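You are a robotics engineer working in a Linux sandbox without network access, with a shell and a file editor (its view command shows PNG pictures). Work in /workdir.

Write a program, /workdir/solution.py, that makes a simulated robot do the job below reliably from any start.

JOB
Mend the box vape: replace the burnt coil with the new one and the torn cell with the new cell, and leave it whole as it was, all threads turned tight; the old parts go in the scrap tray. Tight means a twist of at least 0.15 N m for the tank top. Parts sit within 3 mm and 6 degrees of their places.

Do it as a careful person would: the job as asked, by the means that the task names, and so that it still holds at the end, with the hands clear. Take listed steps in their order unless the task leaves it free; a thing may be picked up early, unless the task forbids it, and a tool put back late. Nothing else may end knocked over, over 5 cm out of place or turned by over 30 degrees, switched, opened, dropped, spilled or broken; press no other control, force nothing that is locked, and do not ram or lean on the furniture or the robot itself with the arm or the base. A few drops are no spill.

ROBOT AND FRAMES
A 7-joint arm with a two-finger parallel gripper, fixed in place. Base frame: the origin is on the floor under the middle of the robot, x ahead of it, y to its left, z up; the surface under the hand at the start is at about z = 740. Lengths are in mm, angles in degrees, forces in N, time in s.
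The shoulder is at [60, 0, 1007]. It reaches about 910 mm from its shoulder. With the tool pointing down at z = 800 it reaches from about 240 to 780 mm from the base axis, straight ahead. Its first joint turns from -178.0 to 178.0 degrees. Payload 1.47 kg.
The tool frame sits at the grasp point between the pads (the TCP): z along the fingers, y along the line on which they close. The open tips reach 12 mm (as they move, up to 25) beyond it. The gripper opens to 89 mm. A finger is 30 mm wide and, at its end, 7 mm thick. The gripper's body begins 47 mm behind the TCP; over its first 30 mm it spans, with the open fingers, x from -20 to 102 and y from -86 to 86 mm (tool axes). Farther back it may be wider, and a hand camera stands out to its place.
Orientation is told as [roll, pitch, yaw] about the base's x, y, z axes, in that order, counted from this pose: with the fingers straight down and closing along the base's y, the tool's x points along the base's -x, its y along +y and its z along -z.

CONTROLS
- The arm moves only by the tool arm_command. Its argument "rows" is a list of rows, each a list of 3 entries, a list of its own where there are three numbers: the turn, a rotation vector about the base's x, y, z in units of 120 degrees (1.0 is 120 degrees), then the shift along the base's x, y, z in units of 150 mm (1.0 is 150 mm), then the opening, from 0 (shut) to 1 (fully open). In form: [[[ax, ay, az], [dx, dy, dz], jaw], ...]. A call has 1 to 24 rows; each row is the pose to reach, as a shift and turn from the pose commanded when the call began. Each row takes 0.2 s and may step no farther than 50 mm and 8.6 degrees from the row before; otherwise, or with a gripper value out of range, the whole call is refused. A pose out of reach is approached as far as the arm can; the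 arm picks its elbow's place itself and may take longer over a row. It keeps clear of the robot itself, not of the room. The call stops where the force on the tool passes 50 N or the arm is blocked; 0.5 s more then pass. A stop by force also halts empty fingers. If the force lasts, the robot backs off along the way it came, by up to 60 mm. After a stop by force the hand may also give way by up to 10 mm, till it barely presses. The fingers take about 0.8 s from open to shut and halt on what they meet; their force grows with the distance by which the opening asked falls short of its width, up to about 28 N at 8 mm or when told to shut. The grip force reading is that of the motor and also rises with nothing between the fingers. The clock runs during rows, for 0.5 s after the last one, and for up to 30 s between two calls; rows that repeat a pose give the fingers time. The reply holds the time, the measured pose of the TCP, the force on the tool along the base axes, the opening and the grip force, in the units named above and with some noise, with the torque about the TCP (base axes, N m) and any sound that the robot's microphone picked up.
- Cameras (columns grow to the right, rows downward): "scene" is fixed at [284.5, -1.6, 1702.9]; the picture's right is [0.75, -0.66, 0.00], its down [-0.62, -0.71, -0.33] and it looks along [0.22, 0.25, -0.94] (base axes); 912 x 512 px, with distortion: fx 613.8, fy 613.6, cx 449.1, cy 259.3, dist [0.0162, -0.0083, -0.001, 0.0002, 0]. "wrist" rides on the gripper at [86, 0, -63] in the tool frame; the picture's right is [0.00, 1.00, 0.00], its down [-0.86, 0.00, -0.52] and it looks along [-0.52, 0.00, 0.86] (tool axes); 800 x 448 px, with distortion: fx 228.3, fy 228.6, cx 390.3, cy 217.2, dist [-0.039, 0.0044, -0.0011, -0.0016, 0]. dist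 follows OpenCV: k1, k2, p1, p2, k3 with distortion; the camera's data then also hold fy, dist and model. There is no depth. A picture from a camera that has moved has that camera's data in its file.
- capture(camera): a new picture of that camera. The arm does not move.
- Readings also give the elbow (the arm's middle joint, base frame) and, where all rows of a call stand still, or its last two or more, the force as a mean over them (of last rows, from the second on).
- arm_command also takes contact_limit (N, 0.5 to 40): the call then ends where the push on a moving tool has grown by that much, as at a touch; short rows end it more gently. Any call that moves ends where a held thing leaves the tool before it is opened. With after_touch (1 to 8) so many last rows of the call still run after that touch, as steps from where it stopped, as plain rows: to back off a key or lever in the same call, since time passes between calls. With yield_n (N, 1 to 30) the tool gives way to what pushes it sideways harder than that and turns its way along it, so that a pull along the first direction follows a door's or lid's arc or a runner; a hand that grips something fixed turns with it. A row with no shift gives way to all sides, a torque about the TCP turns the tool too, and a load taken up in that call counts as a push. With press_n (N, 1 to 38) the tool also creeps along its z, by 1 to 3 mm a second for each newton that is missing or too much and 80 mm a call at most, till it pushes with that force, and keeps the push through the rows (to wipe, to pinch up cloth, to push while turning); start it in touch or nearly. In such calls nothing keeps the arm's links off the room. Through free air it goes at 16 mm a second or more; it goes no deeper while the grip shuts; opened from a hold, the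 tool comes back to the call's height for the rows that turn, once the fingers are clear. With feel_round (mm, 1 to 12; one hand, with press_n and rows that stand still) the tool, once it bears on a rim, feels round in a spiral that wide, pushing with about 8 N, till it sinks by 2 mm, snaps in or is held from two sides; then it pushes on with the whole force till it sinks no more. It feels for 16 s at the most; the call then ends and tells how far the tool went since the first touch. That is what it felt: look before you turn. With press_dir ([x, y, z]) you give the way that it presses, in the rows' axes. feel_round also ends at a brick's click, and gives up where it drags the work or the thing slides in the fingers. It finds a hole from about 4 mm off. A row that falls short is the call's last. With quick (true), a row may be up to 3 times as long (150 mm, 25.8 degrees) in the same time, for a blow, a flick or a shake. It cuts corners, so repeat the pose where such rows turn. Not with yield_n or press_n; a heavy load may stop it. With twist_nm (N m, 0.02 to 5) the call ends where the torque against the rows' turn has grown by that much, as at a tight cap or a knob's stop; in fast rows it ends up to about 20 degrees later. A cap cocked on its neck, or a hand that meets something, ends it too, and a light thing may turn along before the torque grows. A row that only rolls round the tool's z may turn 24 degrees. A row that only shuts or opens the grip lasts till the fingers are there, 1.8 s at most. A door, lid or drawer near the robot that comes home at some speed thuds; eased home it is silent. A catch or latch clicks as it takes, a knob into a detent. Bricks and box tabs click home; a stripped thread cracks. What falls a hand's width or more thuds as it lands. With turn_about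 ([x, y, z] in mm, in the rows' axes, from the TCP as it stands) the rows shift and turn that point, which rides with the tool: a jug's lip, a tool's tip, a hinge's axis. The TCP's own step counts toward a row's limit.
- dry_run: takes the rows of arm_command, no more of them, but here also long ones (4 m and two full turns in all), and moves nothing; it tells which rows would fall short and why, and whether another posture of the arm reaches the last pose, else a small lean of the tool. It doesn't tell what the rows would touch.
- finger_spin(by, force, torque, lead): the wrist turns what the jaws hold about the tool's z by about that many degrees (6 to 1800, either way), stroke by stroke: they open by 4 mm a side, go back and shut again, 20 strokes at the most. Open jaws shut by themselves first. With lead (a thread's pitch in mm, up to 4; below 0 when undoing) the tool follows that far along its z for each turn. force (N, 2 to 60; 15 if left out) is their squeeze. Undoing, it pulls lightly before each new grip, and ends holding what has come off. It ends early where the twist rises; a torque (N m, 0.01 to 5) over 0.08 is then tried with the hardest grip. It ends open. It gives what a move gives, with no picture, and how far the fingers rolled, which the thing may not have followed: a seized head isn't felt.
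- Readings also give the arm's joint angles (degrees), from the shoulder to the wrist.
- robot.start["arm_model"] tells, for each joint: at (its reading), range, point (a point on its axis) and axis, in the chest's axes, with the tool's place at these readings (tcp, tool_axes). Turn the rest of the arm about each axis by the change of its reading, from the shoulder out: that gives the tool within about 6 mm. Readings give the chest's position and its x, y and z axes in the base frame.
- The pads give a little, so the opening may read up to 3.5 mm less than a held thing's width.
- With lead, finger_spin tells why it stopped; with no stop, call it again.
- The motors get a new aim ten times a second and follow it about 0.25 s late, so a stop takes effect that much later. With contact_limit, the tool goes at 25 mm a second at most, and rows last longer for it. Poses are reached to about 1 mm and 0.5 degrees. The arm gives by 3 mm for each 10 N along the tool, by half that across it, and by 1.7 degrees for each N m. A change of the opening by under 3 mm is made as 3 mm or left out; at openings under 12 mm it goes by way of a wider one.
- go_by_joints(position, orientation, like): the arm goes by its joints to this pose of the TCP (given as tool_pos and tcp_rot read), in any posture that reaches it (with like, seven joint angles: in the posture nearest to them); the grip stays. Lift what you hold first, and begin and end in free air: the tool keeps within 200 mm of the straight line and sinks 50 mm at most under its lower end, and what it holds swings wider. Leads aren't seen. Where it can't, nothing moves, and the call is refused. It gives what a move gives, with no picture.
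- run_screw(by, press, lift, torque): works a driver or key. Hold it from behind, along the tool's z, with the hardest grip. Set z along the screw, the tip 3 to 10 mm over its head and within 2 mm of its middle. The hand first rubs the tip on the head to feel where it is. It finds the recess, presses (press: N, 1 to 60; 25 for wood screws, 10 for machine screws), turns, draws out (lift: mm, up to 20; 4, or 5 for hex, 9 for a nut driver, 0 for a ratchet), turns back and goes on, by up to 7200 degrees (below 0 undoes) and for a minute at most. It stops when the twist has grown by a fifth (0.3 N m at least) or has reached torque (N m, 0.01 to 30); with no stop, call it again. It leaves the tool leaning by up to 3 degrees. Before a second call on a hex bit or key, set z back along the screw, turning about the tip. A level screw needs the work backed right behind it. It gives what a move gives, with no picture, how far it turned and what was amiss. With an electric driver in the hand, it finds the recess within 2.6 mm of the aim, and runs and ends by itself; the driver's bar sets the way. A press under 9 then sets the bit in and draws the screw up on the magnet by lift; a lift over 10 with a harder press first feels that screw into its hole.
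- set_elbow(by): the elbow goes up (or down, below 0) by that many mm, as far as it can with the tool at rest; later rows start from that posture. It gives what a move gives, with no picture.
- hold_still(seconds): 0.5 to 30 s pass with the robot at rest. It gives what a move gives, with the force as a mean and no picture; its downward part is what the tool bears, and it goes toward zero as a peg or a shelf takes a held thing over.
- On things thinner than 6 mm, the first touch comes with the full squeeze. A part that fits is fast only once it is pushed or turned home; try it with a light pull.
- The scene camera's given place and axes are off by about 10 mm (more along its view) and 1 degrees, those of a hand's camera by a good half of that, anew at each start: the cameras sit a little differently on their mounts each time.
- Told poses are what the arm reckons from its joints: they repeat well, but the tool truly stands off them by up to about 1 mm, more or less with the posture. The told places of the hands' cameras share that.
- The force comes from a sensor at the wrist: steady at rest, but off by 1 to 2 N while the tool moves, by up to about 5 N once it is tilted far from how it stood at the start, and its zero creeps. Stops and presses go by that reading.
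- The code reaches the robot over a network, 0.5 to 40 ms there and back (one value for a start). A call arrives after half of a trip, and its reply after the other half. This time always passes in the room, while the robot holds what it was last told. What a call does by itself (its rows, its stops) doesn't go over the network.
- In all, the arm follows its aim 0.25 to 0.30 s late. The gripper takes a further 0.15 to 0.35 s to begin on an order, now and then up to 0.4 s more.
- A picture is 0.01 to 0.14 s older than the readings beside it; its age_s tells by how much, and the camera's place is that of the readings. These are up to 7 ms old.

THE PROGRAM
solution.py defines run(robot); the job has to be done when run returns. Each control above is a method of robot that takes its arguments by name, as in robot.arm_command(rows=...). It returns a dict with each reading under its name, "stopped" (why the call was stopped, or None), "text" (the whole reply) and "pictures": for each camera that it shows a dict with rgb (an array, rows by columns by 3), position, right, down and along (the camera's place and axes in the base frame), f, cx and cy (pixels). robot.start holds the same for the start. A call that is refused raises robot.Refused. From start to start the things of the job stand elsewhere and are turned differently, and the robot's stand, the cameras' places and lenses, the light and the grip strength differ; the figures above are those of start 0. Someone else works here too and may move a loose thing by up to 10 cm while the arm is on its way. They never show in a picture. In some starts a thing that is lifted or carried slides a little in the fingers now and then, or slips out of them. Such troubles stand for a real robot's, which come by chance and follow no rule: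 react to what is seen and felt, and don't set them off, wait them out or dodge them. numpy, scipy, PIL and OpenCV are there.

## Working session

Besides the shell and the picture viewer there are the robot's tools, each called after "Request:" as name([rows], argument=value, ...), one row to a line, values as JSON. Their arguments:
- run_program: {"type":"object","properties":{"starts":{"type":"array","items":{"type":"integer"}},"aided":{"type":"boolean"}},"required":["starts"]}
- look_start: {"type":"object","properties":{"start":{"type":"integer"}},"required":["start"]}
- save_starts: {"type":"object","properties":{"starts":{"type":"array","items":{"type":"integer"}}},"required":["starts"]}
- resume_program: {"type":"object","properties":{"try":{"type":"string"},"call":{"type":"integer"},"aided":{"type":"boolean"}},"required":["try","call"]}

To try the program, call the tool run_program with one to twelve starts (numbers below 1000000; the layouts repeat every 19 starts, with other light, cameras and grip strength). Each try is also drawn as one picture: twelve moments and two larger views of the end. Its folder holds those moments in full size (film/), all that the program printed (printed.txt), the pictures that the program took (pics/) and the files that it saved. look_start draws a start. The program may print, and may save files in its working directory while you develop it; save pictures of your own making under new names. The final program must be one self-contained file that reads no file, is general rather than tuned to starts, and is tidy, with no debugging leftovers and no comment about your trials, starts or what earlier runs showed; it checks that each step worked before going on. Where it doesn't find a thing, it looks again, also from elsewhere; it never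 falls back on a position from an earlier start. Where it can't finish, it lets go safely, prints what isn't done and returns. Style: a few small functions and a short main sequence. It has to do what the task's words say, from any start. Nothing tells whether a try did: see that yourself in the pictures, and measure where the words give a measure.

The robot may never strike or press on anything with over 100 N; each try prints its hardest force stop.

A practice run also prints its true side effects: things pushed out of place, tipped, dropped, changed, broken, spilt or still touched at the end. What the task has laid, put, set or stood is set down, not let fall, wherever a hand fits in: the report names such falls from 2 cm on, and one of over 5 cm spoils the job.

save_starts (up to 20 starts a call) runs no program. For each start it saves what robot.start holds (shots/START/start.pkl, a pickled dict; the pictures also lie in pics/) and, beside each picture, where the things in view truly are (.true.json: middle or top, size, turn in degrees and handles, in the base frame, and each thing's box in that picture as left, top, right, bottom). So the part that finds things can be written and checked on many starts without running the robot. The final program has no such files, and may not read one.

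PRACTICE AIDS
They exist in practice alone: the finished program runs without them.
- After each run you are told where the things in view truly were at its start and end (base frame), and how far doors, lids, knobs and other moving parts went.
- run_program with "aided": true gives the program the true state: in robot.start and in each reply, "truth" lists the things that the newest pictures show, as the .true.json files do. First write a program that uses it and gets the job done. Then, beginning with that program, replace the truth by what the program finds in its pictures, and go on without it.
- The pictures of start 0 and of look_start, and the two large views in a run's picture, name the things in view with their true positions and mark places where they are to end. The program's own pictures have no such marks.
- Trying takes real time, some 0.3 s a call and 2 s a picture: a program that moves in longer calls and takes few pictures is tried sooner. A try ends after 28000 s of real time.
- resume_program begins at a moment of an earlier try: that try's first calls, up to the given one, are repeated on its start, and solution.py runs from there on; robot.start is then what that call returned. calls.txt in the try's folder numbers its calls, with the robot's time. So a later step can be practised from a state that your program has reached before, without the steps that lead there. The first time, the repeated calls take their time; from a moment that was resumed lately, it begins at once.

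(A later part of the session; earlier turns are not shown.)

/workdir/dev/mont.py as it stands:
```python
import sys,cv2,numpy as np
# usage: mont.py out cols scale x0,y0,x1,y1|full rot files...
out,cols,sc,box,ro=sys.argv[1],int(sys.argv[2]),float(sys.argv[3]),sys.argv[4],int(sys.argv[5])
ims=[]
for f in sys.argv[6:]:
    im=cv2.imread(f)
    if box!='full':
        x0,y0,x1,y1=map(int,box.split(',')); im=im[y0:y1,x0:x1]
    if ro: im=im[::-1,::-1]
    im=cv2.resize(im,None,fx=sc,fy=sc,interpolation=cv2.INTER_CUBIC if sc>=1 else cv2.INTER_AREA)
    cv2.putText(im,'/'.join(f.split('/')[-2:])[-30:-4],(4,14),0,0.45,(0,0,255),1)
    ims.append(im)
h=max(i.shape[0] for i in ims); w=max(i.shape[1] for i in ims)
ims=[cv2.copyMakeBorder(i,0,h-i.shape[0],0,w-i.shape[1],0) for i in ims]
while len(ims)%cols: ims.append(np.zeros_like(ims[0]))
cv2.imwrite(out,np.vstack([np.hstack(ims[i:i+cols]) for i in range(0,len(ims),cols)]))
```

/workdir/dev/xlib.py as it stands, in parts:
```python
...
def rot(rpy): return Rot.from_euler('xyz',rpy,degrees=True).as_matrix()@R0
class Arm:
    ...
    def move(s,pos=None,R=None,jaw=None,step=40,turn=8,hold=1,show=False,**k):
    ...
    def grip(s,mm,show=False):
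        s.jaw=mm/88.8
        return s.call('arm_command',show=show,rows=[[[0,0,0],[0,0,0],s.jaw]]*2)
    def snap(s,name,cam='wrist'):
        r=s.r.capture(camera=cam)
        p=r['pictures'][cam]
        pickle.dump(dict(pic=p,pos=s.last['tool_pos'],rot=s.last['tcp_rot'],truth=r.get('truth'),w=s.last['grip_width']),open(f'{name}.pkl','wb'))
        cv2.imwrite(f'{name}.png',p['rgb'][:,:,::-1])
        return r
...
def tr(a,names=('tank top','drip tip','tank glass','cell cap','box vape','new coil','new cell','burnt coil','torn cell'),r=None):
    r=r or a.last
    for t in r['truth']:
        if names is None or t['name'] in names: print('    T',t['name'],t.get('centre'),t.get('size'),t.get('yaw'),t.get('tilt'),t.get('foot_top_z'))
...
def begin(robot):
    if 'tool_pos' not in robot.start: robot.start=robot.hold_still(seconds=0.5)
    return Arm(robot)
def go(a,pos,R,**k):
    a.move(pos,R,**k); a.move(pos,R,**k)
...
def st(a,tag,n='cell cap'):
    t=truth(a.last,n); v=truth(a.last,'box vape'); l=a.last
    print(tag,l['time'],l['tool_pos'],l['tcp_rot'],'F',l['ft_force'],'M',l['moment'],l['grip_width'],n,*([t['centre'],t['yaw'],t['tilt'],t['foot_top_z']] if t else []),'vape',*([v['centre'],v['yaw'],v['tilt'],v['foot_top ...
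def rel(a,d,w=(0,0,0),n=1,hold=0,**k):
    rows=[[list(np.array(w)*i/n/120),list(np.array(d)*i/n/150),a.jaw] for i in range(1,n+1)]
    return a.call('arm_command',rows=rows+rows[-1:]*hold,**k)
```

```bash
cd /workdir; R=runs/015_start0; cat $R/printed.txt | cut -c1-300 | head -22
```

```text
deep 282.0 [570.1, 156.7, 849.8] [-0.2, 0.0, 89.8] F [-0.1, 0.0, 0.0] M [-0.01, -0.05, 0.0] 27.5 cell cap [570.0, 157.0, 831.0] -90.0 0 [820.0, 841.0] vape [570.0, 175.0, 790.0] -90.0 0 [748.0, 833.0]  []
lift 282.9 [569.8, 156.7, 849.8] [-0.2, 0.0, 89.8] F [-0.2, 0.0, -1.8] M [0.01, -0.09, -0.02] 27.5 cell cap [570.0, 157.0, 831.0] -90.0 0 [820.0, 841.0] vape [570.0, 175.0, 791.0] -90.0 0 [748.0, 833.0]  []
side 283.7 [571.4, 157.1, 850.7] [0.6, 0.1, 89.8] F [-0.6, -0.3, -1.5] M [0.01, -0.09, -0.01] 27.5 cell cap [571.0, 157.0, 832.0] -90.0 1 [821.0, 842.0] vape [570.0, 175.0, 792.0] -90.0 1 [749.0, 834.0]  []
side 284.4 [572.1, 157.0, 850.4] [0.8, 0.2, 89.7] F [-1.9, -0.3, -1.5] M [0.0, 0.03, -0.04] 27.5 cell cap [572.0, 157.0, 832.0] -90.0 1 [821.0, 842.0] vape [571.0, 175.0, 791.0] -90.0 1 [748.0, 834.0]  []
side 285.2 [573.6, 156.6, 850.5] [1.7, -0.1, 89.7] F [-3.3, -0.4, -1.0] M [-0.01, 0.18, 0.0] 27.5 cell cap [573.0, 157.0, 832.0] -90.0 2 [821.0, 843.0] vape [571.0, 175.0, 792.0] -90.0 2 [748.0, 835.0]  []
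side 286.0 [574.8, 156.6, 850.2] [2.7, 0.0, 89.7] F [-5.1, -1.3, 0.6] M [0.01, 0.31, 0.0] 27.5 cell cap [574.0, 157.0, 831.0] -90.0 3 [820.0, 843.0] vape [572.0, 175.0, 791.0] -90.0 3 [748.0, 834.0]  []
side 286.7 [576.3, 156.6, 850.2] [3.4, 0.0, 89.7] F [-5.6, -0.2, 0.1] M [-0.05, 0.3, -0.01] 27.5 cell cap [575.0, 157.0, 831.0] -90.0 4 [820.0, 843.0] vape [572.0, 175.0, 791.0] -90.0 4 [748.0, 835.0]  []
side 287.5 [576.7, 156.8, 850.3] [4.0, 0.1, 89.7] F [-9.7, -1.9, 1.4] M [-0.04, 0.1, 0.0] 27.5 cell cap [575.0, 157.0, 832.0] -90.0 4 [820.0, 843.0] vape [572.0, 175.0, 791.0] -90.0 4 [748.0, 835.0]  []
side 288.2 [577.0, 156.8, 850.3] [4.5, 0.1, 89.7] F [-10.7, -2.1, 1.2] M [-0.02, -0.04, 0.01] 27.5 cell cap [575.0, 157.0, 832.0] -90.0 4 [820.0, 843.0] vape [572.0, 175.0, 791.0] -90.0 4 [748.0, 835.0]  []
up 289.0 [577.0, 156.9, 850.3] [4.5, 0.1, 89.7] F [-10.3, -1.9, -0.1] M [-0.01, -0.05, 0.0] 27.5 cell cap [575.0, 157.0, 832.0] -90.0 4 [820.0, 843.0] vape [572.0, 175.0, 791.0] -90.0 4 [748.0, 835.0]  []
up 289.7 [577.0, 156.9, 850.3] [4.5, 0.2, 89.7] F [-10.4, -1.9, -0.5] M [-0.03, -0.04, 0.0] 27.5 cell cap [575.0, 157.0, 832.0] -90.0 4 [820.0, 843.0] vape [572.0, 175.0, 791.0] -90.0 4 [748.0, 835.0]  []
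up 290.5 [577.0, 157.0, 850.3] [4.5, 0.2, 89.7] F [-9.2, -1.4, -1.9] M [-0.07, -0.04, 0.0] 27.5 cell cap [575.0, 157.0, 832.0] -90.0 4 [820.0, 843.0] vape [572.0, 175.0, 791.0] -90.0 4 [748.0, 835.0]  []
up 291.2 [577.1, 157.0, 850.4] [4.5, 0.2, 89.8] F [-9.6, -1.1, -3.4] M [0.0, -0.05, -0.03] 27.5 cell cap [575.0, 157.0, 832.0] -90.0 4 [820.0, 843.0] vape [572.0, 175.0, 792.0] -90.0 4 [748.0, 835.0]  []
up 292.0 [577.1, 157.1, 850.4] [4.5, 0.2, 89.8] F [-9.3, -0.3, -5.1] M [-0.06, -0.13, -0.03] 27.5 cell cap [575.0, 157.0, 832.0] -90.0 4 [820.0, 843.0] vape [572.0, 175.0, 792.0] -90.0 4 [748.0, 835.0]  []
up 292.7 [579.3, 157.4, 855.6] [4.6, 0.1, 89.7] F [-7.4, -1.0, 0.1] M [0.05, 0.11, -0.02] 27.5 cell cap [577.0, 157.0, 837.0] -90.0 4 [825.0, 848.0] vape [572.0, 175.0, 791.0] -90.0 4 [748.0, 835.0]  ['heard: pop']
up 293.5 [579.3, 157.8, 855.8] [4.6, 0.1, 89.8] F [-6.4, -0.4, -1.3] M [0.04, 0.11, -0.03] 27.5 cell cap [577.0, 158.0, 837.0] -90.0 4 [825.0, 849.0] vape [572.0, 175.0, 791.0] -90.0 4 [748.0, 835.0]  []
up 294.2 [579.4, 157.5, 856.6] [4.6, 0.1, 89.7] F [-7.1, -0.8, -1.3] M [0.05, 0.1, -0.03] 27.5 cell cap [578.0, 158.0, 838.0] -90.0 5 [826.0, 850.0] vape [572.0, 175.0, 791.0] -90.0 4 [748.0, 835.0]  []
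up 295.0 [579.3, 157.6, 857.8] [4.5, 0.0, 89.8] F [-6.1, 0.4, -1.1] M [-0.01, 0.11, -0.02] 27.5 cell cap [578.0, 158.0, 839.0] -90.0 4 [828.0, 851.0] vape [572.0, 175.0, 791.0] -90.0 4 [748.0, 835.0]  []
up 295.7 [579.8, 157.7, 859.1] [4.6, 0.0, 89.8] F [-6.0, 0.3, -1.4] M [0.0, 0.1, -0.02] 27.5 cell cap [578.0, 158.0, 840.0] -90.0 4 [829.0, 852.0] vape [572.0, 175.0, 791.0] -90.0 4 [748.0, 835.0]  []
```

```bash
cd /workdir/dev; tail -1 ../runs/015_start0/calls.txt; cat > e13.py <<'E'
def run(robot):
    a=begin(robot); a.jaw=0
    Y=rot([0,0,90]); Z=rot([0,0,-90])
    a.move([570,157,859],Y,step=2,turn=1); st(a,'straight')
    a.move([570,157,900],Y,step=5); st(a,'up'); a.snap('a0')
    a.move([450,50,900],Y); a.move([450,50,775],Y)
    a.move([450,50,760],Y,step=1,contact_limit=2,hold=0); st(a,'down')
    a.grip(40); a.move([450,50,820],Y); a.snap('a1'); a.move([450,50,900],Y); 
    a.move([570,157,900],Y); a.snap('a2'); 
    go(a,[570,157,849],Y,jaw=30/88.8); a.grip(0); st(a,'cell','torn cell'); a.snap('a3')
    for k in range(4):
        rel(a,[0,0,2]); st(a,'up','torn cell')
    a.move([570,157,915],Y,step=5); st(a,'out','torn cell'); a.snap('a4')
    for dx in (0,1,2,3):
        go(a,[570+dx,157,899],Y); a.move([570+dx,157,885],Y,step=1,contact_limit=3,hold=0); st(a,f'insert {dx}','torn cell'); a.move([570+dx,157,899],Y,step=3)
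    a.move([570,157,930],Y)
    a.move([580,-15,930],Y); a.move([580,-15,828],Y); a.move([580,-15,810],Y,step=1,contact_limit=2,hold=0); st(a,'tray','torn cell')
    a.grip(30); a.move([580,-15,870],Y); a.snap('a5'); a.move([580,-15,930],Y); a.move([570,157,930],Y); a.move([570,157,880],Y); a.snap('a6')
E
cat xlib.py e13.py > ../solution.py
```

```text
130 295.8 s capture
```

Request:
resume_program(try="runs/015_start0", call=129, aided=true)

```text
start 0: the program ran to its end; ended at 362 s after 49 calls; force stops 0; side effects: none; picture: runs/016_start0/film.png
truly, at the start (base frame, mm): new coil middle [487.0, 297.0, 752.0], turned 45.0 degrees; tank glass middle [570.0, 193.0, 845.0], turned -90.0 degrees; new cell middle [602.0, 354.0, 772.0], turned 128.0 degrees; tank top middle [570.0, 193.0, 853.0], turned -90.0 degrees; drip tip middle [570.0, 193.0, 878.0], turned -90.0 degrees; cell cap middle [570.0, 157.0, 831.0], turned -90.0 degrees; scrap top [560.0, -15.0, 744.0], turned -90.0 degrees; box vape middle [570.0, 175.0, 790.0], turned -90.0 degrees; spares holder middle [540.0, 345.0, 753.0], turned -90.0 degrees
truly, at the end (base frame, mm): new coil middle [487.0, 297.0, 752.0], turned 45.0 degrees; tank glass middle [450.0, 121.0, 755.0], turned -87.0 degrees; new cell middle [602.0, 354.0, 772.0], turned 128.0 degrees; tank top middle [450.0, 189.0, 760.0], turned 115.0 degrees; drip tip middle [450.0, 189.0, 785.0], turned 115.0 degrees; cell cap middle [450.0, 50.0, 750.0], turned -90.0 degrees; burnt coil middle [545.0, -15.0, 756.0], turned -85.0 degrees; torn cell middle [580.0, -14.0, 776.0], turned -100.0 degrees; scrap top [560.0, -15.0, 744.0], turned -90.0 degrees; box vape middle [570.0, 176.0, 790.0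], turned -90.0 degrees; scrap tray middle [560.0, -15.0, 750.0], turned -90.0 degrees; spares holder middle [540.0, 345.0, 753.0], turned -90.0 degrees; vape leaflet middle [805.0, 236.0, 873.0], turned -92.0 degrees; thumb nut middle [550.0, -190.0, 747.0], turned -90.0 degrees; thumb nut middle [610.0, -190.0, 747.0], turned -90.0 degrees; thumb nut middle [490.0, -190.0, 747.0], turned -90.0 degrees
e on the tool  []
cell 314.4 [570.3, 156.8, 849.2] [0.0, 0.0, 89.9] F [-0.4, -0.2, 0.2] M [0.02, -0.06, -0.01] 18.1 torn cell [570.0, 157.0, 804.0] -98.0 2 [771.0, 836.0] vape [569.0, 175.0, 790.0] -90.0 0 [748.0, 833.0]  []
up 315.2 [570.5, 156.7, 851.4] [0.0, 0.0, 89.9] F [-0.3, 0.1, -0.3] M [-0.01, -0.06, -0.01] 18.1 torn cell [570.0, 157.0, 806.0] -98.0 1 [773.0, 839.0] vape [569.0, 175.0, 790.0] -90.0 0 [748.0, 833.0]  []
up 316.0 [570.4, 156.9, 853.5] [0.0, 0.0, 89.9] F [-0.4, 0.0, -0.4] M [0.0, -0.06, -0.02] 18.1 torn cell [570.0, 157.0, 808.0] -98.0 1 [775.0, 841.0] vape [569.0, 175.0, 790.0] -90.0 0 [748.0, 833.0]  []
up 316.7 [570.6, 156.9, 855.4] [0.0, 0.0, 89.9] F [0.0, -0.3, -0.3] M [0.04, -0.01, -0.02] 18.1 torn cell [570.0, 157.0, 810.0] -98.0 1 [777.0, 843.0] vape [569.0, 175.0, 790.0] -90.0 0 [748.0, 833.0]  []
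up 317.5 [570.5, 156.8, 857.2] [0.0, 0.0, 89.9] F [-0.4, 0.2, -0.2] M [-0.02, -0.07, -0.01] 18.1 torn cell [570.0, 157.0, 812.0] -98.0 1 [779.0, 845.0] vape [569.0, 175.0, 790.0] -90.0 0 [748.0, 833.0]  []
out 320.6 [570.2, 156.7, 914.9] [0.0, 0.0, 89.9] F [0.0, 0.0, -0.6] M [0.0, 0.0, -0.02] 18.1 torn cell [569.0, 157.0, 869.0] -98.0 1 [837.0, 902.0] vape [569.0, 175.0, 790.0] -90.0 0 [748.0, 833.0]  []
insert 0 325.9 [570.0, 156.8, 885.1] [0.0, 0.0, 90.4] F [-0.1, 0.1, -0.2] M [-0.01, -0.08, -0.01] 18.1 torn cell [569.0, 157.0, 840.0] -98.0 1 [807.0, 872.0] vape [569.0, 175.0, 790.0] -90.0 0 [748.0, 833.0]  []
insert 1 332.9 [570.6, 156.9, 884.7] [0.4, -0.3, 89.9] F [-0.1, 0.3, -0.2] M [-0.05, -0.03, -0.01] 18.1 torn cell [570.0, 157.0, 839.0] -98.0 2 [806.0, 872.0] vape [569.0, 175.0, 790.0] -90.0 0 [748.0, 833.0]  []
insert 2 340.2 [571.9, 156.9, 884.4] [-0.1, 0.3, 90.0] F [-0.9, 0.2, -0.5] M [-0.05, -0.05, -0.01] 17.6 torn cell [571.0, 157.0, 836.0] -100.0 0 [804.0, 869.0] vape [570.0, 175.0, 791.0] -89.0 0 [748.0, 833.0]  []
insert 3 347.4 [573.2, 156.9, 885.0] [0.1, -0.3, 89.9] F [-0.8, 0.2, -0.1] M [-0.03, -0.05, 0.0] 17.6 torn cell [573.0, 157.0, 837.0] -101.0 1 [804.0, 870.0] vape [571.0, 175.0, 791.0] -90.0 2 [748.0, 834.0]  []
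STOP stopped in row 6: the force on the tool changed by as much as was asked; the commanded pose now lies on the row's line, as far along as the tool got
tray 355.0 [580.8, -14.5, 824.6] [0.2, -0.1, 90.0] F [-0.2, -0.4, 0.2] M [0.05, -0.05, 0.0] 17.6 torn cell [580.0, -14.0, 777.0] -100.0 1 [744.0, 809.0] vape [570.0, 176.0, 790.0] -90.0 0 [748.0, 833.0] stopped in row 6: the force on the tool  []
```

```bash
cd /workdir; R=runs/016_start0; cat $R/printed.txt | cut -c1-300 | grep -v ^STOP| head -22;  tail -1 $R/calls.txt; python3 dev/mont.py pics/t2.png 4 2.2 290,100,490,360 1 $R/a?.png
```

```text
straight 297.5 [572.2, 156.3, 860.8] [-0.8, 0.0, 90.1] F [-0.5, 0.0, 0.2] M [0.01, -0.03, 0.0] 27.5 cell cap [572.0, 157.0, 842.0] -89.0 1 [831.0, 853.0] vape [570.0, 175.0, 791.0] -90.0 1 [748.0, 833.0]  []
up 299.9 [570.2, 157.3, 900.1] [-0.1, 0.0, 90.1] F [-0.8, -0.3, -0.1] M [0.04, -0.13, -0.02] 27.5 cell cap [570.0, 157.0, 881.0] -89.0 0 [871.0, 892.0] vape [570.0, 175.0, 791.0] -90.0 1 [748.0, 833.0]  []
down 305.4 [449.6, 50.1, 769.4] [-0.2, 0.0, 89.7] F [-0.4, 0.0, 0.7] M [-0.01, -0.05, -0.01] 27.5 cell cap [450.0, 50.0, 751.0] -90.0 0 [740.0, 761.0] vape [570.0, 175.0, 791.0] -90.0 1 [748.0, 833.0] stopped in row 8: the force on the tool  []
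cell 314.4 [570.3, 156.8, 849.2] [0.0, 0.0, 89.9] F [-0.4, -0.2, 0.2] M [0.02, -0.06, -0.01] 18.1 torn cell [570.0, 157.0, 804.0] -98.0 2 [771.0, 836.0] vape [569.0, 175.0, 790.0] -90.0 0 [748.0, 833.0]  []
up 315.2 [570.5, 156.7, 851.4] [0.0, 0.0, 89.9] F [-0.3, 0.1, -0.3] M [-0.01, -0.06, -0.01] 18.1 torn cell [570.0, 157.0, 806.0] -98.0 1 [773.0, 839.0] vape [569.0, 175.0, 790.0] -90.0 0 [748.0, 833.0]  []
up 316.0 [570.4, 156.9, 853.5] [0.0, 0.0, 89.9] F [-0.4, 0.0, -0.4] M [0.0, -0.06, -0.02] 18.1 torn cell [570.0, 157.0, 808.0] -98.0 1 [775.0, 841.0] vape [569.0, 175.0, 790.0] -90.0 0 [748.0, 833.0]  []
up 316.7 [570.6, 156.9, 855.4] [0.0, 0.0, 89.9] F [0.0, -0.3, -0.3] M [0.04, -0.01, -0.02] 18.1 torn cell [570.0, 157.0, 810.0] -98.0 1 [777.0, 843.0] vape [569.0, 175.0, 790.0] -90.0 0 [748.0, 833.0]  []
up 317.5 [570.5, 156.8, 857.2] [0.0, 0.0, 89.9] F [-0.4, 0.2, -0.2] M [-0.02, -0.07, -0.01] 18.1 torn cell [570.0, 157.0, 812.0] -98.0 1 [779.0, 845.0] vape [569.0, 175.0, 790.0] -90.0 0 [748.0, 833.0]  []
out 320.6 [570.2, 156.7, 914.9] [0.0, 0.0, 89.9] F [0.0, 0.0, -0.6] M [0.0, 0.0, -0.02] 18.1 torn cell [569.0, 157.0, 869.0] -98.0 1 [837.0, 902.0] vape [569.0, 175.0, 790.0] -90.0 0 [748.0, 833.0]  []
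insert 0 325.9 [570.0, 156.8, 885.1] [0.0, 0.0, 90.4] F [-0.1, 0.1, -0.2] M [-0.01, -0.08, -0.01] 18.1 torn cell [569.0, 157.0, 840.0] -98.0 1 [807.0, 872.0] vape [569.0, 175.0, 790.0] -90.0 0 [748.0, 833.0]  []
insert 1 332.9 [570.6, 156.9, 884.7] [0.4, -0.3, 89.9] F [-0.1, 0.3, -0.2] M [-0.05, -0.03, -0.01] 18.1 torn cell [570.0, 157.0, 839.0] -98.0 2 [806.0, 872.0] vape [569.0, 175.0, 790.0] -90.0 0 [748.0, 833.0]  []
insert 2 340.2 [571.9, 156.9, 884.4] [-0.1, 0.3, 90.0] F [-0.9, 0.2, -0.5] M [-0.05, -0.05, -0.01] 17.6 torn cell [571.0, 157.0, 836.0] -100.0 0 [804.0, 869.0] vape [570.0, 175.0, 791.0] -89.0 0 [748.0, 833.0]  []
insert 3 347.4 [573.2, 156.9, 885.0] [0.1, -0.3, 89.9] F [-0.8, 0.2, -0.1] M [-0.03, -0.05, 0.0] 17.6 torn cell [573.0, 157.0, 837.0] -101.0 1 [804.0, 870.0] vape [571.0, 175.0, 791.0] -90.0 2 [748.0, 834.0]  []
tray 355.0 [580.8, -14.5, 824.6] [0.2, -0.1, 90.0] F [-0.2, -0.4, 0.2] M [0.05, -0.05, 0.0] 17.6 torn cell [580.0, -14.0, 777.0] -100.0 1 [744.0, 809.0] vape [570.0, 176.0, 790.0] -90.0 0 [748.0, 833.0] stopped in row 6: the force on the tool  []
178 361.6 s capture
```

View /workdir/pics/t2.png

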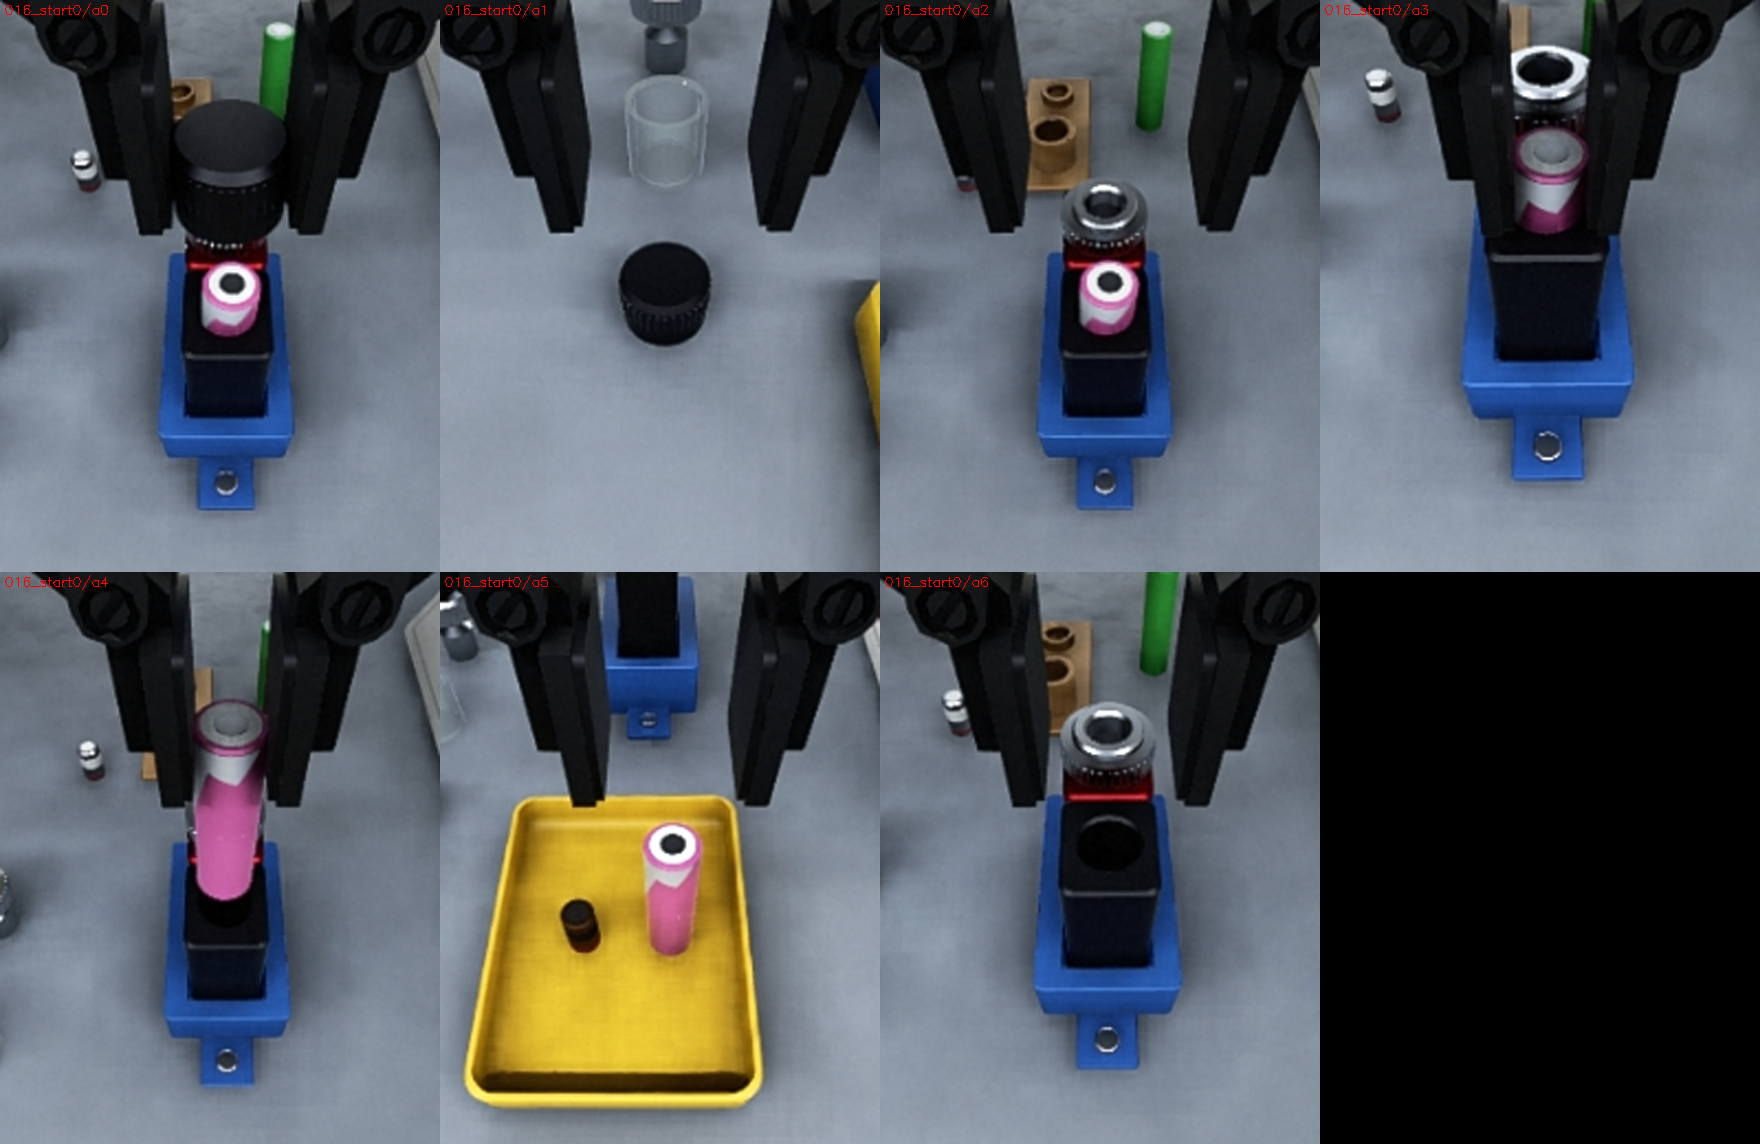

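```bash
cd /workdir; ls; ls dev runs; cat dev/xlib.py; cat dev/e12.py; cat tab.py
```

```text
dev
pics
runs
shots
solution.py
start0
tab.py
dev:
e1.py
e10.py
e11.py
e12.py
e13.py
e2.py
e3.py
e4.py
e5.py
e6.py
e7.py
e8.py
e9.py
mont.py
xlib.py

runs:
002_start1
004_start0
005_start0
006_start0
007_start0
008_start0
009_start0
010_start0
011_start0
012_start0
013_start0
014_start0
015_start0
016_start0
import pickle, numpy as np, cv2
from scipy.spatial.transform import Rotation as Rot
R0=np.diag([-1.,1,-1])
def rot(rpy): return Rot.from_euler('xyz',rpy,degrees=True).as_matrix()@R0
class Arm:
    def __init__(s,robot):
        s.r=robot; s.last=robot.start; s.jaw=min(1,robot.start['grip_width']/88.8); s.n=0; s.log=[]
    @property
    def pos(s): return np.array(s.last['tool_pos'],float)
    @property
    def R(s): return rot(s.last['tcp_rot'])
    def say(s,tag=''):
        l=s.last
        print(tag,'t',l['time'],l['tool_pos'],l['tcp_rot'],'F',l['ft_force'],'M',l['moment'],'w',l['grip_width'],'gf',l['grip_force'],'stop',l['stopped'],'j7',l['joint angles'][6])
    def call(s,name,show=False,**k):
        s.last=getattr(s.r,name)(**k)
        if show: print(name,{a:b for a,b in k.items() if a!='rows'},'\n   '+s.last['text'].replace('\n',' | '))
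        return s.last
    def move(s,pos=None,R=None,jaw=None,step=40,turn=8,hold=1,show=False,**k):
        if jaw is not None: s.jaw=jaw
        d=np.zeros(3) if pos is None else np.array(pos,float)-s.pos
        w=np.zeros(3) if R is None else Rot.from_matrix(R@s.R.T).as_rotvec(degrees=True)
        n=max(1,int(np.ceil(max(np.linalg.norm(d)/step,np.linalg.norm(w)/turn))))
        done=0
        while done<n:
            m=min(24-hold,n-done)
            rows=[[list(w*i/n/120),list(d*i/n/150),s.jaw] for i in range(1,m+1)]
            done+=m
            if done==n: rows+=[rows[-1]]*hold
            s.call('arm_command',show=show,rows=rows,**k)
            if s.last['stopped']: print('STOP',s.last['stopped']); break
        return s.last
    def grip(s,mm,show=False):
        s.jaw=mm/88.8
        return s.call('arm_command',show=show,rows=[[[0,0,0],[0,0,0],s.jaw]]*2)
    def snap(s,name,cam='wrist'):
        r=s.r.capture(camera=cam)
        p=r['pictures'][cam]
        pickle.dump(dict(pic=p,pos=s.last['tool_pos'],rot=s.last['tcp_rot'],truth=r.get('truth'),w=s.last['grip_width']),open(f'{name}.pkl','wb'))
        cv2.imwrite(f'{name}.png',p['rgb'][:,:,::-1])
        return r
def truth(r,name):
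    t=r.get('truth')
    if isinstance(t,dict): t=t.get('things',t)
    for x in t:
        if x['name']==name: return x
def tr(a,names=('tank top','drip tip','tank glass','cell cap','box vape','new coil','new cell','burnt coil','torn cell'),r=None):
    r=r or a.last
    for t in r['truth']:
        if names is None or t['name'] in names: print('    T',t['name'],t.get('centre'),t.get('size'),t.get('yaw'),t.get('tilt'),t.get('foot_top_z'))
def brief(a):
    keep=[l for l in a.last['text'].split('\n') if not l.startswith(('chest','elbow','joint','truth'))]
    print('  ',' | '.join(keep))
def begin(robot):
    if 'tool_pos' not in robot.start: robot.start=robot.hold_still(seconds=0.5)
    return Arm(robot)
def go(a,pos,R,**k):
    a.move(pos,R,**k); a.move(pos,R,**k)
def roll(a,deg,step=24,**k):
    """turn about the base's z"""
    n=int(np.ceil(abs(deg)/step))
    rows=[[[0,0,deg*i/n/120],[0,0,0],a.jaw] for i in range(1,n+1)]
    return a.call('arm_command',rows=rows,**k)
def st(a,tag,n='cell cap'):
    t=truth(a.last,n); v=truth(a.last,'box vape'); l=a.last
    print(tag,l['time'],l['tool_pos'],l['tcp_rot'],'F',l['ft_force'],'M',l['moment'],l['grip_width'],n,*([t['centre'],t['yaw'],t['tilt'],t['foot_top_z']] if t else []),'vape',*([v['centre'],v['yaw'],v['tilt'],v['foot_top_z']] if v else []),(l['stopped'] or '')[:40],[x for x in l['text'].split('\n') if 'sound' in x or 'hear' in x])
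def rel(a,d,w=(0,0,0),n=1,hold=0,**k):
    rows=[[list(np.array(w)*i/n/120),list(np.array(d)*i/n/150),a.jaw] for i in range(1,n+1)]
    return a.call('arm_command',rows=rows+rows[-1:]*hold,**k)
def run(robot):
    a=begin(robot); a.jaw=0
    a.grip(40)
    roll(a,45); go(a,[570,157,849],rot([0,0,90])); a.grip(0); st(a,'deep')
    m0=a.last['moment'][1]
    rel(a,[0,0,1.5],n=2); st(a,'lift')
    for k in range(30):
        fx=-a.last['ft_force'][0]; my=-(a.last['moment'][1]-m0)+0.015*fx
        if fx>8 and my>0.1: break
        dx=np.clip((10-fx)*0.15,-1,1); dw=np.clip((0.3-my)*1.5,-0.7,0.7)
        rel(a,[dx,0,0],[0,dw,0],turn_about=[0,0,-90]); st(a,'side')
    for k in range(16):
        ax=-a.R[:,2]
        rel(a,ax*1.0); st(a,'up')
        t=truth(a.last,'cell cap'); v=truth(a.last,'box vape')
        if t['centre'][2]-v['centre'][2]>48: break
    a.snap('a0')
import pickle,json,numpy as np
for s in [19,20,26,28,29,35]:
    d=pickle.load(open(f'shots/{s}/start.pkl','rb'))
    T={}
    for c in ('scene','wrist'):
        for t in json.load(open(f'shots/{s}/pics/000_{c}.true.json'))['things']:
            T.setdefault(t['name'],t)
    p=d['pictures']
    print(s,d['tool_pos'],d['tcp_rot'],'cam',p['scene']['position'],p['scene']['along'],p['scene']['f'],p['scene']['rgb'].shape,'wr',p['wrist']['f'],p['wrist']['rgb'].shape, d['joint angles'])
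    for n in ['box vape','tank top','cell cap','new coil','new cell','spares holder','scrap']:
        t=T.get(n)
        if t: print('    ',n,t.get('centre',t.get('top')),t['size'],t['yaw'],t.get('tilt'))
        else: print('    ',n,None)
    print('    others',[n for n in T if n not in ['box vape','tank top','cell cap','new coil','new cell','spares holder','scrap','tank glass','drip tip']])
```

```bash
cd /workdir; tail -30 runs/016_start0/calls.txt; cat runs/016_start0/printed.txt | tail -40; ls dev/e*.py -t | head -3 | xargs tail -n 60
```

```text
149 317.5 s arm_command
150 320.6 s arm_command
151 320.6 s capture
152 321.6 s arm_command
153 322.6 s arm_command
154 325.9 s arm_command
155 327.7 s arm_command
156 328.6 s arm_command
157 329.6 s arm_command
158 332.9 s arm_command
159 334.7 s arm_command
160 335.7 s arm_command
161 336.6 s arm_command
162 340.2 s arm_command
163 341.9 s arm_command
164 342.9 s arm_command
165 343.8 s arm_command
166 347.4 s arm_command
167 349.1 s arm_command
168 350.1 s arm_command
169 351.8 s arm_command
170 353.3 s arm_command
171 355.0 s arm_command
172 356.4 s arm_command
173 357.5 s arm_command
174 357.5 s capture
175 358.7 s arm_command
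176 360.5 s arm_command
177 361.6 s arm_command
178 361.6 s capture
straight 297.5 [572.2, 156.3, 860.8] [-0.8, 0.0, 90.1] F [-0.5, 0.0, 0.2] M [0.01, -0.03, 0.0] 27.5 cell cap [572.0, 157.0, 842.0] -89.0 1 [831.0, 853.0] vape [570.0, 175.0, 791.0] -90.0 1 [748.0, 833.0]  []
up 299.9 [570.2, 157.3, 900.1] [-0.1, 0.0, 90.1] F [-0.8, -0.3, -0.1] M [0.04, -0.13, -0.02] 27.5 cell cap [570.0, 157.0, 881.0] -89.0 0 [871.0, 892.0] vape [570.0, 175.0, 791.0] -90.0 1 [748.0, 833.0]  []
STOP stopped in row 8: the force on the tool changed by as much as was asked; the commanded pose now lies on the row's line, as far along as the tool got
down 305.4 [449.6, 50.1, 769.4] [-0.2, 0.0, 89.7] F [-0.4, 0.0, 0.7] M [-0.01, -0.05, -0.01] 27.5 cell cap [450.0, 50.0, 751.0] -90.0 0 [740.0, 761.0] vape [570.0, 175.0, 791.0] -90.0 1 [748.0, 833.0] stopped in row 8: the force on the tool  []
cell 314.4 [570.3, 156.8, 849.2] [0.0, 0.0, 89.9] F [-0.4, -0.2, 0.2] M [0.02, -0.06, -0.01] 18.1 torn cell [570.0, 157.0, 804.0] -98.0 2 [771.0, 836.0] vape [569.0, 175.0, 790.0] -90.0 0 [748.0, 833.0]  []
up 315.2 [570.5, 156.7, 851.4] [0.0, 0.0, 89.9] F [-0.3, 0.1, -0.3] M [-0.01, -0.06, -0.01] 18.1 torn cell [570.0, 157.0, 806.0] -98.0 1 [773.0, 839.0] vape [569.0, 175.0, 790.0] -90.0 0 [748.0, 833.0]  []
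up 316.0 [570.4, 156.9, 853.5] [0.0, 0.0, 89.9] F [-0.4, 0.0, -0.4] M [0.0, -0.06, -0.02] 18.1 torn cell [570.0, 157.0, 808.0] -98.0 1 [775.0, 841.0] vape [569.0, 175.0, 790.0] -90.0 0 [748.0, 833.0]  []
up 316.7 [570.6, 156.9, 855.4] [0.0, 0.0, 89.9] F [0.0, -0.3, -0.3] M [0.04, -0.01, -0.02] 18.1 torn cell [570.0, 157.0, 810.0] -98.0 1 [777.0, 843.0] vape [569.0, 175.0, 790.0] -90.0 0 [748.0, 833.0]  []
up 317.5 [570.5, 156.8, 857.2] [0.0, 0.0, 89.9] F [-0.4, 0.2, -0.2] M [-0.02, -0.07, -0.01] 18.1 torn cell [570.0, 157.0, 812.0] -98.0 1 [779.0, 845.0] vape [569.0, 175.0, 790.0] -90.0 0 [748.0, 833.0]  []
out 320.6 [570.2, 156.7, 914.9] [0.0, 0.0, 89.9] F [0.0, 0.0, -0.6] M [0.0, 0.0, -0.02] 18.1 torn cell [569.0, 157.0, 869.0] -98.0 1 [837.0, 902.0] vape [569.0, 175.0, 790.0] -90.0 0 [748.0, 833.0]  []
insert 0 325.9 [570.0, 156.8, 885.1] [0.0, 0.0, 90.4] F [-0.1, 0.1, -0.2] M [-0.01, -0.08, -0.01] 18.1 torn cell [569.0, 157.0, 840.0] -98.0 1 [807.0, 872.0] vape [569.0, 175.0, 790.0] -90.0 0 [748.0, 833.0]  []
insert 1 332.9 [570.6, 156.9, 884.7] [0.4, -0.3, 89.9] F [-0.1, 0.3, -0.2] M [-0.05, -0.03, -0.01] 18.1 torn cell [570.0, 157.0, 839.0] -98.0 2 [806.0, 872.0] vape [569.0, 175.0, 790.0] -90.0 0 [748.0, 833.0]  []
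insert 2 340.2 [571.9, 156.9, 884.4] [-0.1, 0.3, 90.0] F [-0.9, 0.2, -0.5] M [-0.05, -0.05, -0.01] 17.6 torn cell [571.0, 157.0, 836.0] -100.0 0 [804.0, 869.0] vape [570.0, 175.0, 791.0] -89.0 0 [748.0, 833.0]  []
insert 3 347.4 [573.2, 156.9, 885.0] [0.1, -0.3, 89.9] F [-0.8, 0.2, -0.1] M [-0.03, -0.05, 0.0] 17.6 torn cell [573.0, 157.0, 837.0] -101.0 1 [804.0, 870.0] vape [571.0, 175.0, 791.0] -90.0 2 [748.0, 834.0]  []
STOP stopped in row 6: the force on the tool changed by as much as was asked; the commanded pose now lies on the row's line, as far along as the tool got
tray 355.0 [580.8, -14.5, 824.6] [0.2, -0.1, 90.0] F [-0.2, -0.4, 0.2] M [0.05, -0.05, 0.0] 17.6 torn cell [580.0, -14.0, 777.0] -100.0 1 [744.0, 809.0] vape [570.0, 176.0, 790.0] -90.0 0 [748.0, 833.0] stopped in row 6: the force on the tool  []
==> dev/e13.py <==
def run(robot):
    a=begin(robot); a.jaw=0
    Y=rot([0,0,90]); Z=rot([0,0,-90])
    a.move([570,157,859],Y,step=2,turn=1); st(a,'straight')
    a.move([570,157,900],Y,step=5); st(a,'up'); a.snap('a0')
    a.move([450,50,900],Y); a.move([450,50,775],Y)
    a.move([450,50,760],Y,step=1,contact_limit=2,hold=0); st(a,'down')
    a.grip(40); a.move([450,50,820],Y); a.snap('a1'); a.move([450,50,900],Y); 
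    a.move([570,157,900],Y); a.snap('a2'); 
    go(a,[570,157,849],Y,jaw=30/88.8); a.grip(0); st(a,'cell','torn cell'); a.snap('a3')
    for k in range(4):
        rel(a,[0,0,2]); st(a,'up','torn cell')
    a.move([570,157,915],Y,step=5); st(a,'out','torn cell'); a.snap('a4')
    for dx in (0,1,2,3):
        go(a,[570+dx,157,899],Y); a.move([570+dx,157,885],Y,step=1,contact_limit=3,hold=0); st(a,f'insert {dx}','torn cell'); a.move([570+dx,157,899],Y,step=3)
    a.move([570,157,930],Y)
    a.move([580,-15,930],Y); a.move([580,-15,828],Y); a.move([580,-15,810],Y,step=1,contact_limit=2,hold=0); st(a,'tray','torn cell')
    a.grip(30); a.move([580,-15,870],Y); a.snap('a5'); a.move([580,-15,930],Y); a.move([570,157,930],Y); a.move([570,157,880],Y); a.snap('a6')

==> dev/e12.py <==
def run(robot):
    a=begin(robot); a.jaw=0
    a.grip(40)
    roll(a,45); go(a,[570,157,849],rot([0,0,90])); a.grip(0); st(a,'deep')
    m0=a.last['moment'][1]
    rel(a,[0,0,1.5],n=2); st(a,'lift')
    for k in range(30):
        fx=-a.last['ft_force'][0]; my=-(a.last['moment'][1]-m0)+0.015*fx
        if fx>8 and my>0.1: break
        dx=np.clip((10-fx)*0.15,-1,1); dw=np.clip((0.3-my)*1.5,-0.7,0.7)
        rel(a,[dx,0,0],[0,dw,0],turn_about=[0,0,-90]); st(a,'side')
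    for k in range(16):
        ax=-a.R[:,2]
        rel(a,ax*1.0); st(a,'up')
        t=truth(a.last,'cell cap'); v=truth(a.last,'box vape')
        if t['centre'][2]-v['centre'][2]>48: break
    a.snap('a0')

==> dev/e11.py <==
def run(robot):
    a=begin(robot); a.jaw=0
    a.grip(40)
    roll(a,45); go(a,[570,157,849],rot([0,0,90])); a.grip(0); st(a,'deep')
    rel(a,[0,0,8],n=4); st(a,'lift')
    for k in range(10):
        rel(a,[1,0,0],[0,0.5,0]); st(a,'side')
        if abs(a.last['ft_force'][0])>10: break
    for k in range(14):
        rel(a,[0,0,1]); st(a,'up')
        if abs(a.last['ft_force'][0])<8: rel(a,[1,0,0],[0,0.5,0]); st(a,' side')
        t=truth(a.last,'cell cap'); v=truth(a.last,'box vape')
        if t['centre'][2]-v['centre'][2]>45: break
    a.snap('a0')
```

```bash
cd /workdir/dev; cat > e14.py <<'EOF'
def run(robot):
    a=begin(robot); a.jaw=30/88.8
    Y=rot([0,0,90]); Z=rot([0,0,-90])
    a.move([570,157,930],Y); a.move([602,354,930],Y); tr(a); a.move([602,354,850],Y); go(a,[602,354,818],Y); a.grip(0); st(a,'grip','new cell')
    a.move([602,354,930],Y); a.move([570,157,930],Y); go(a,[570,157,902],Y); st(a,'above','new cell'); a.snap('b0')
    a.move([570,157,857],Y,step=4,contact_limit=4,hold=0); st(a,'in','new cell')
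    a.move([570,157,840],Y,step=1,contact_limit=3,hold=0); st(a,'seat','new cell')
    a.grip(30); st(a,'released','new cell'); a.move([570,157,900],Y,jaw=40/88.8); a.snap('b1')
    a.move([450,50,900],Y); go(a,[450,50,769.4],Y); a.grip(0); st(a,'grip')
    a.move([450,50,900],Y); a.move([570,157,900],Y); go(a,[570,157,870],Y); st(a,'above'); a.snap('b2')
    a.move([570,157,840],Y,step=1,contact_limit=3,hold=0); st(a,'touch')
    for k in range(14):
        rel(a,[0,0,-0.7]); st(a,'press')
        if a.last['ft_force'][2]>24: break
    a.snap('b3')
EOF
cat xlib.py e14.py > ../solution.py
```

```text
(no output)
```

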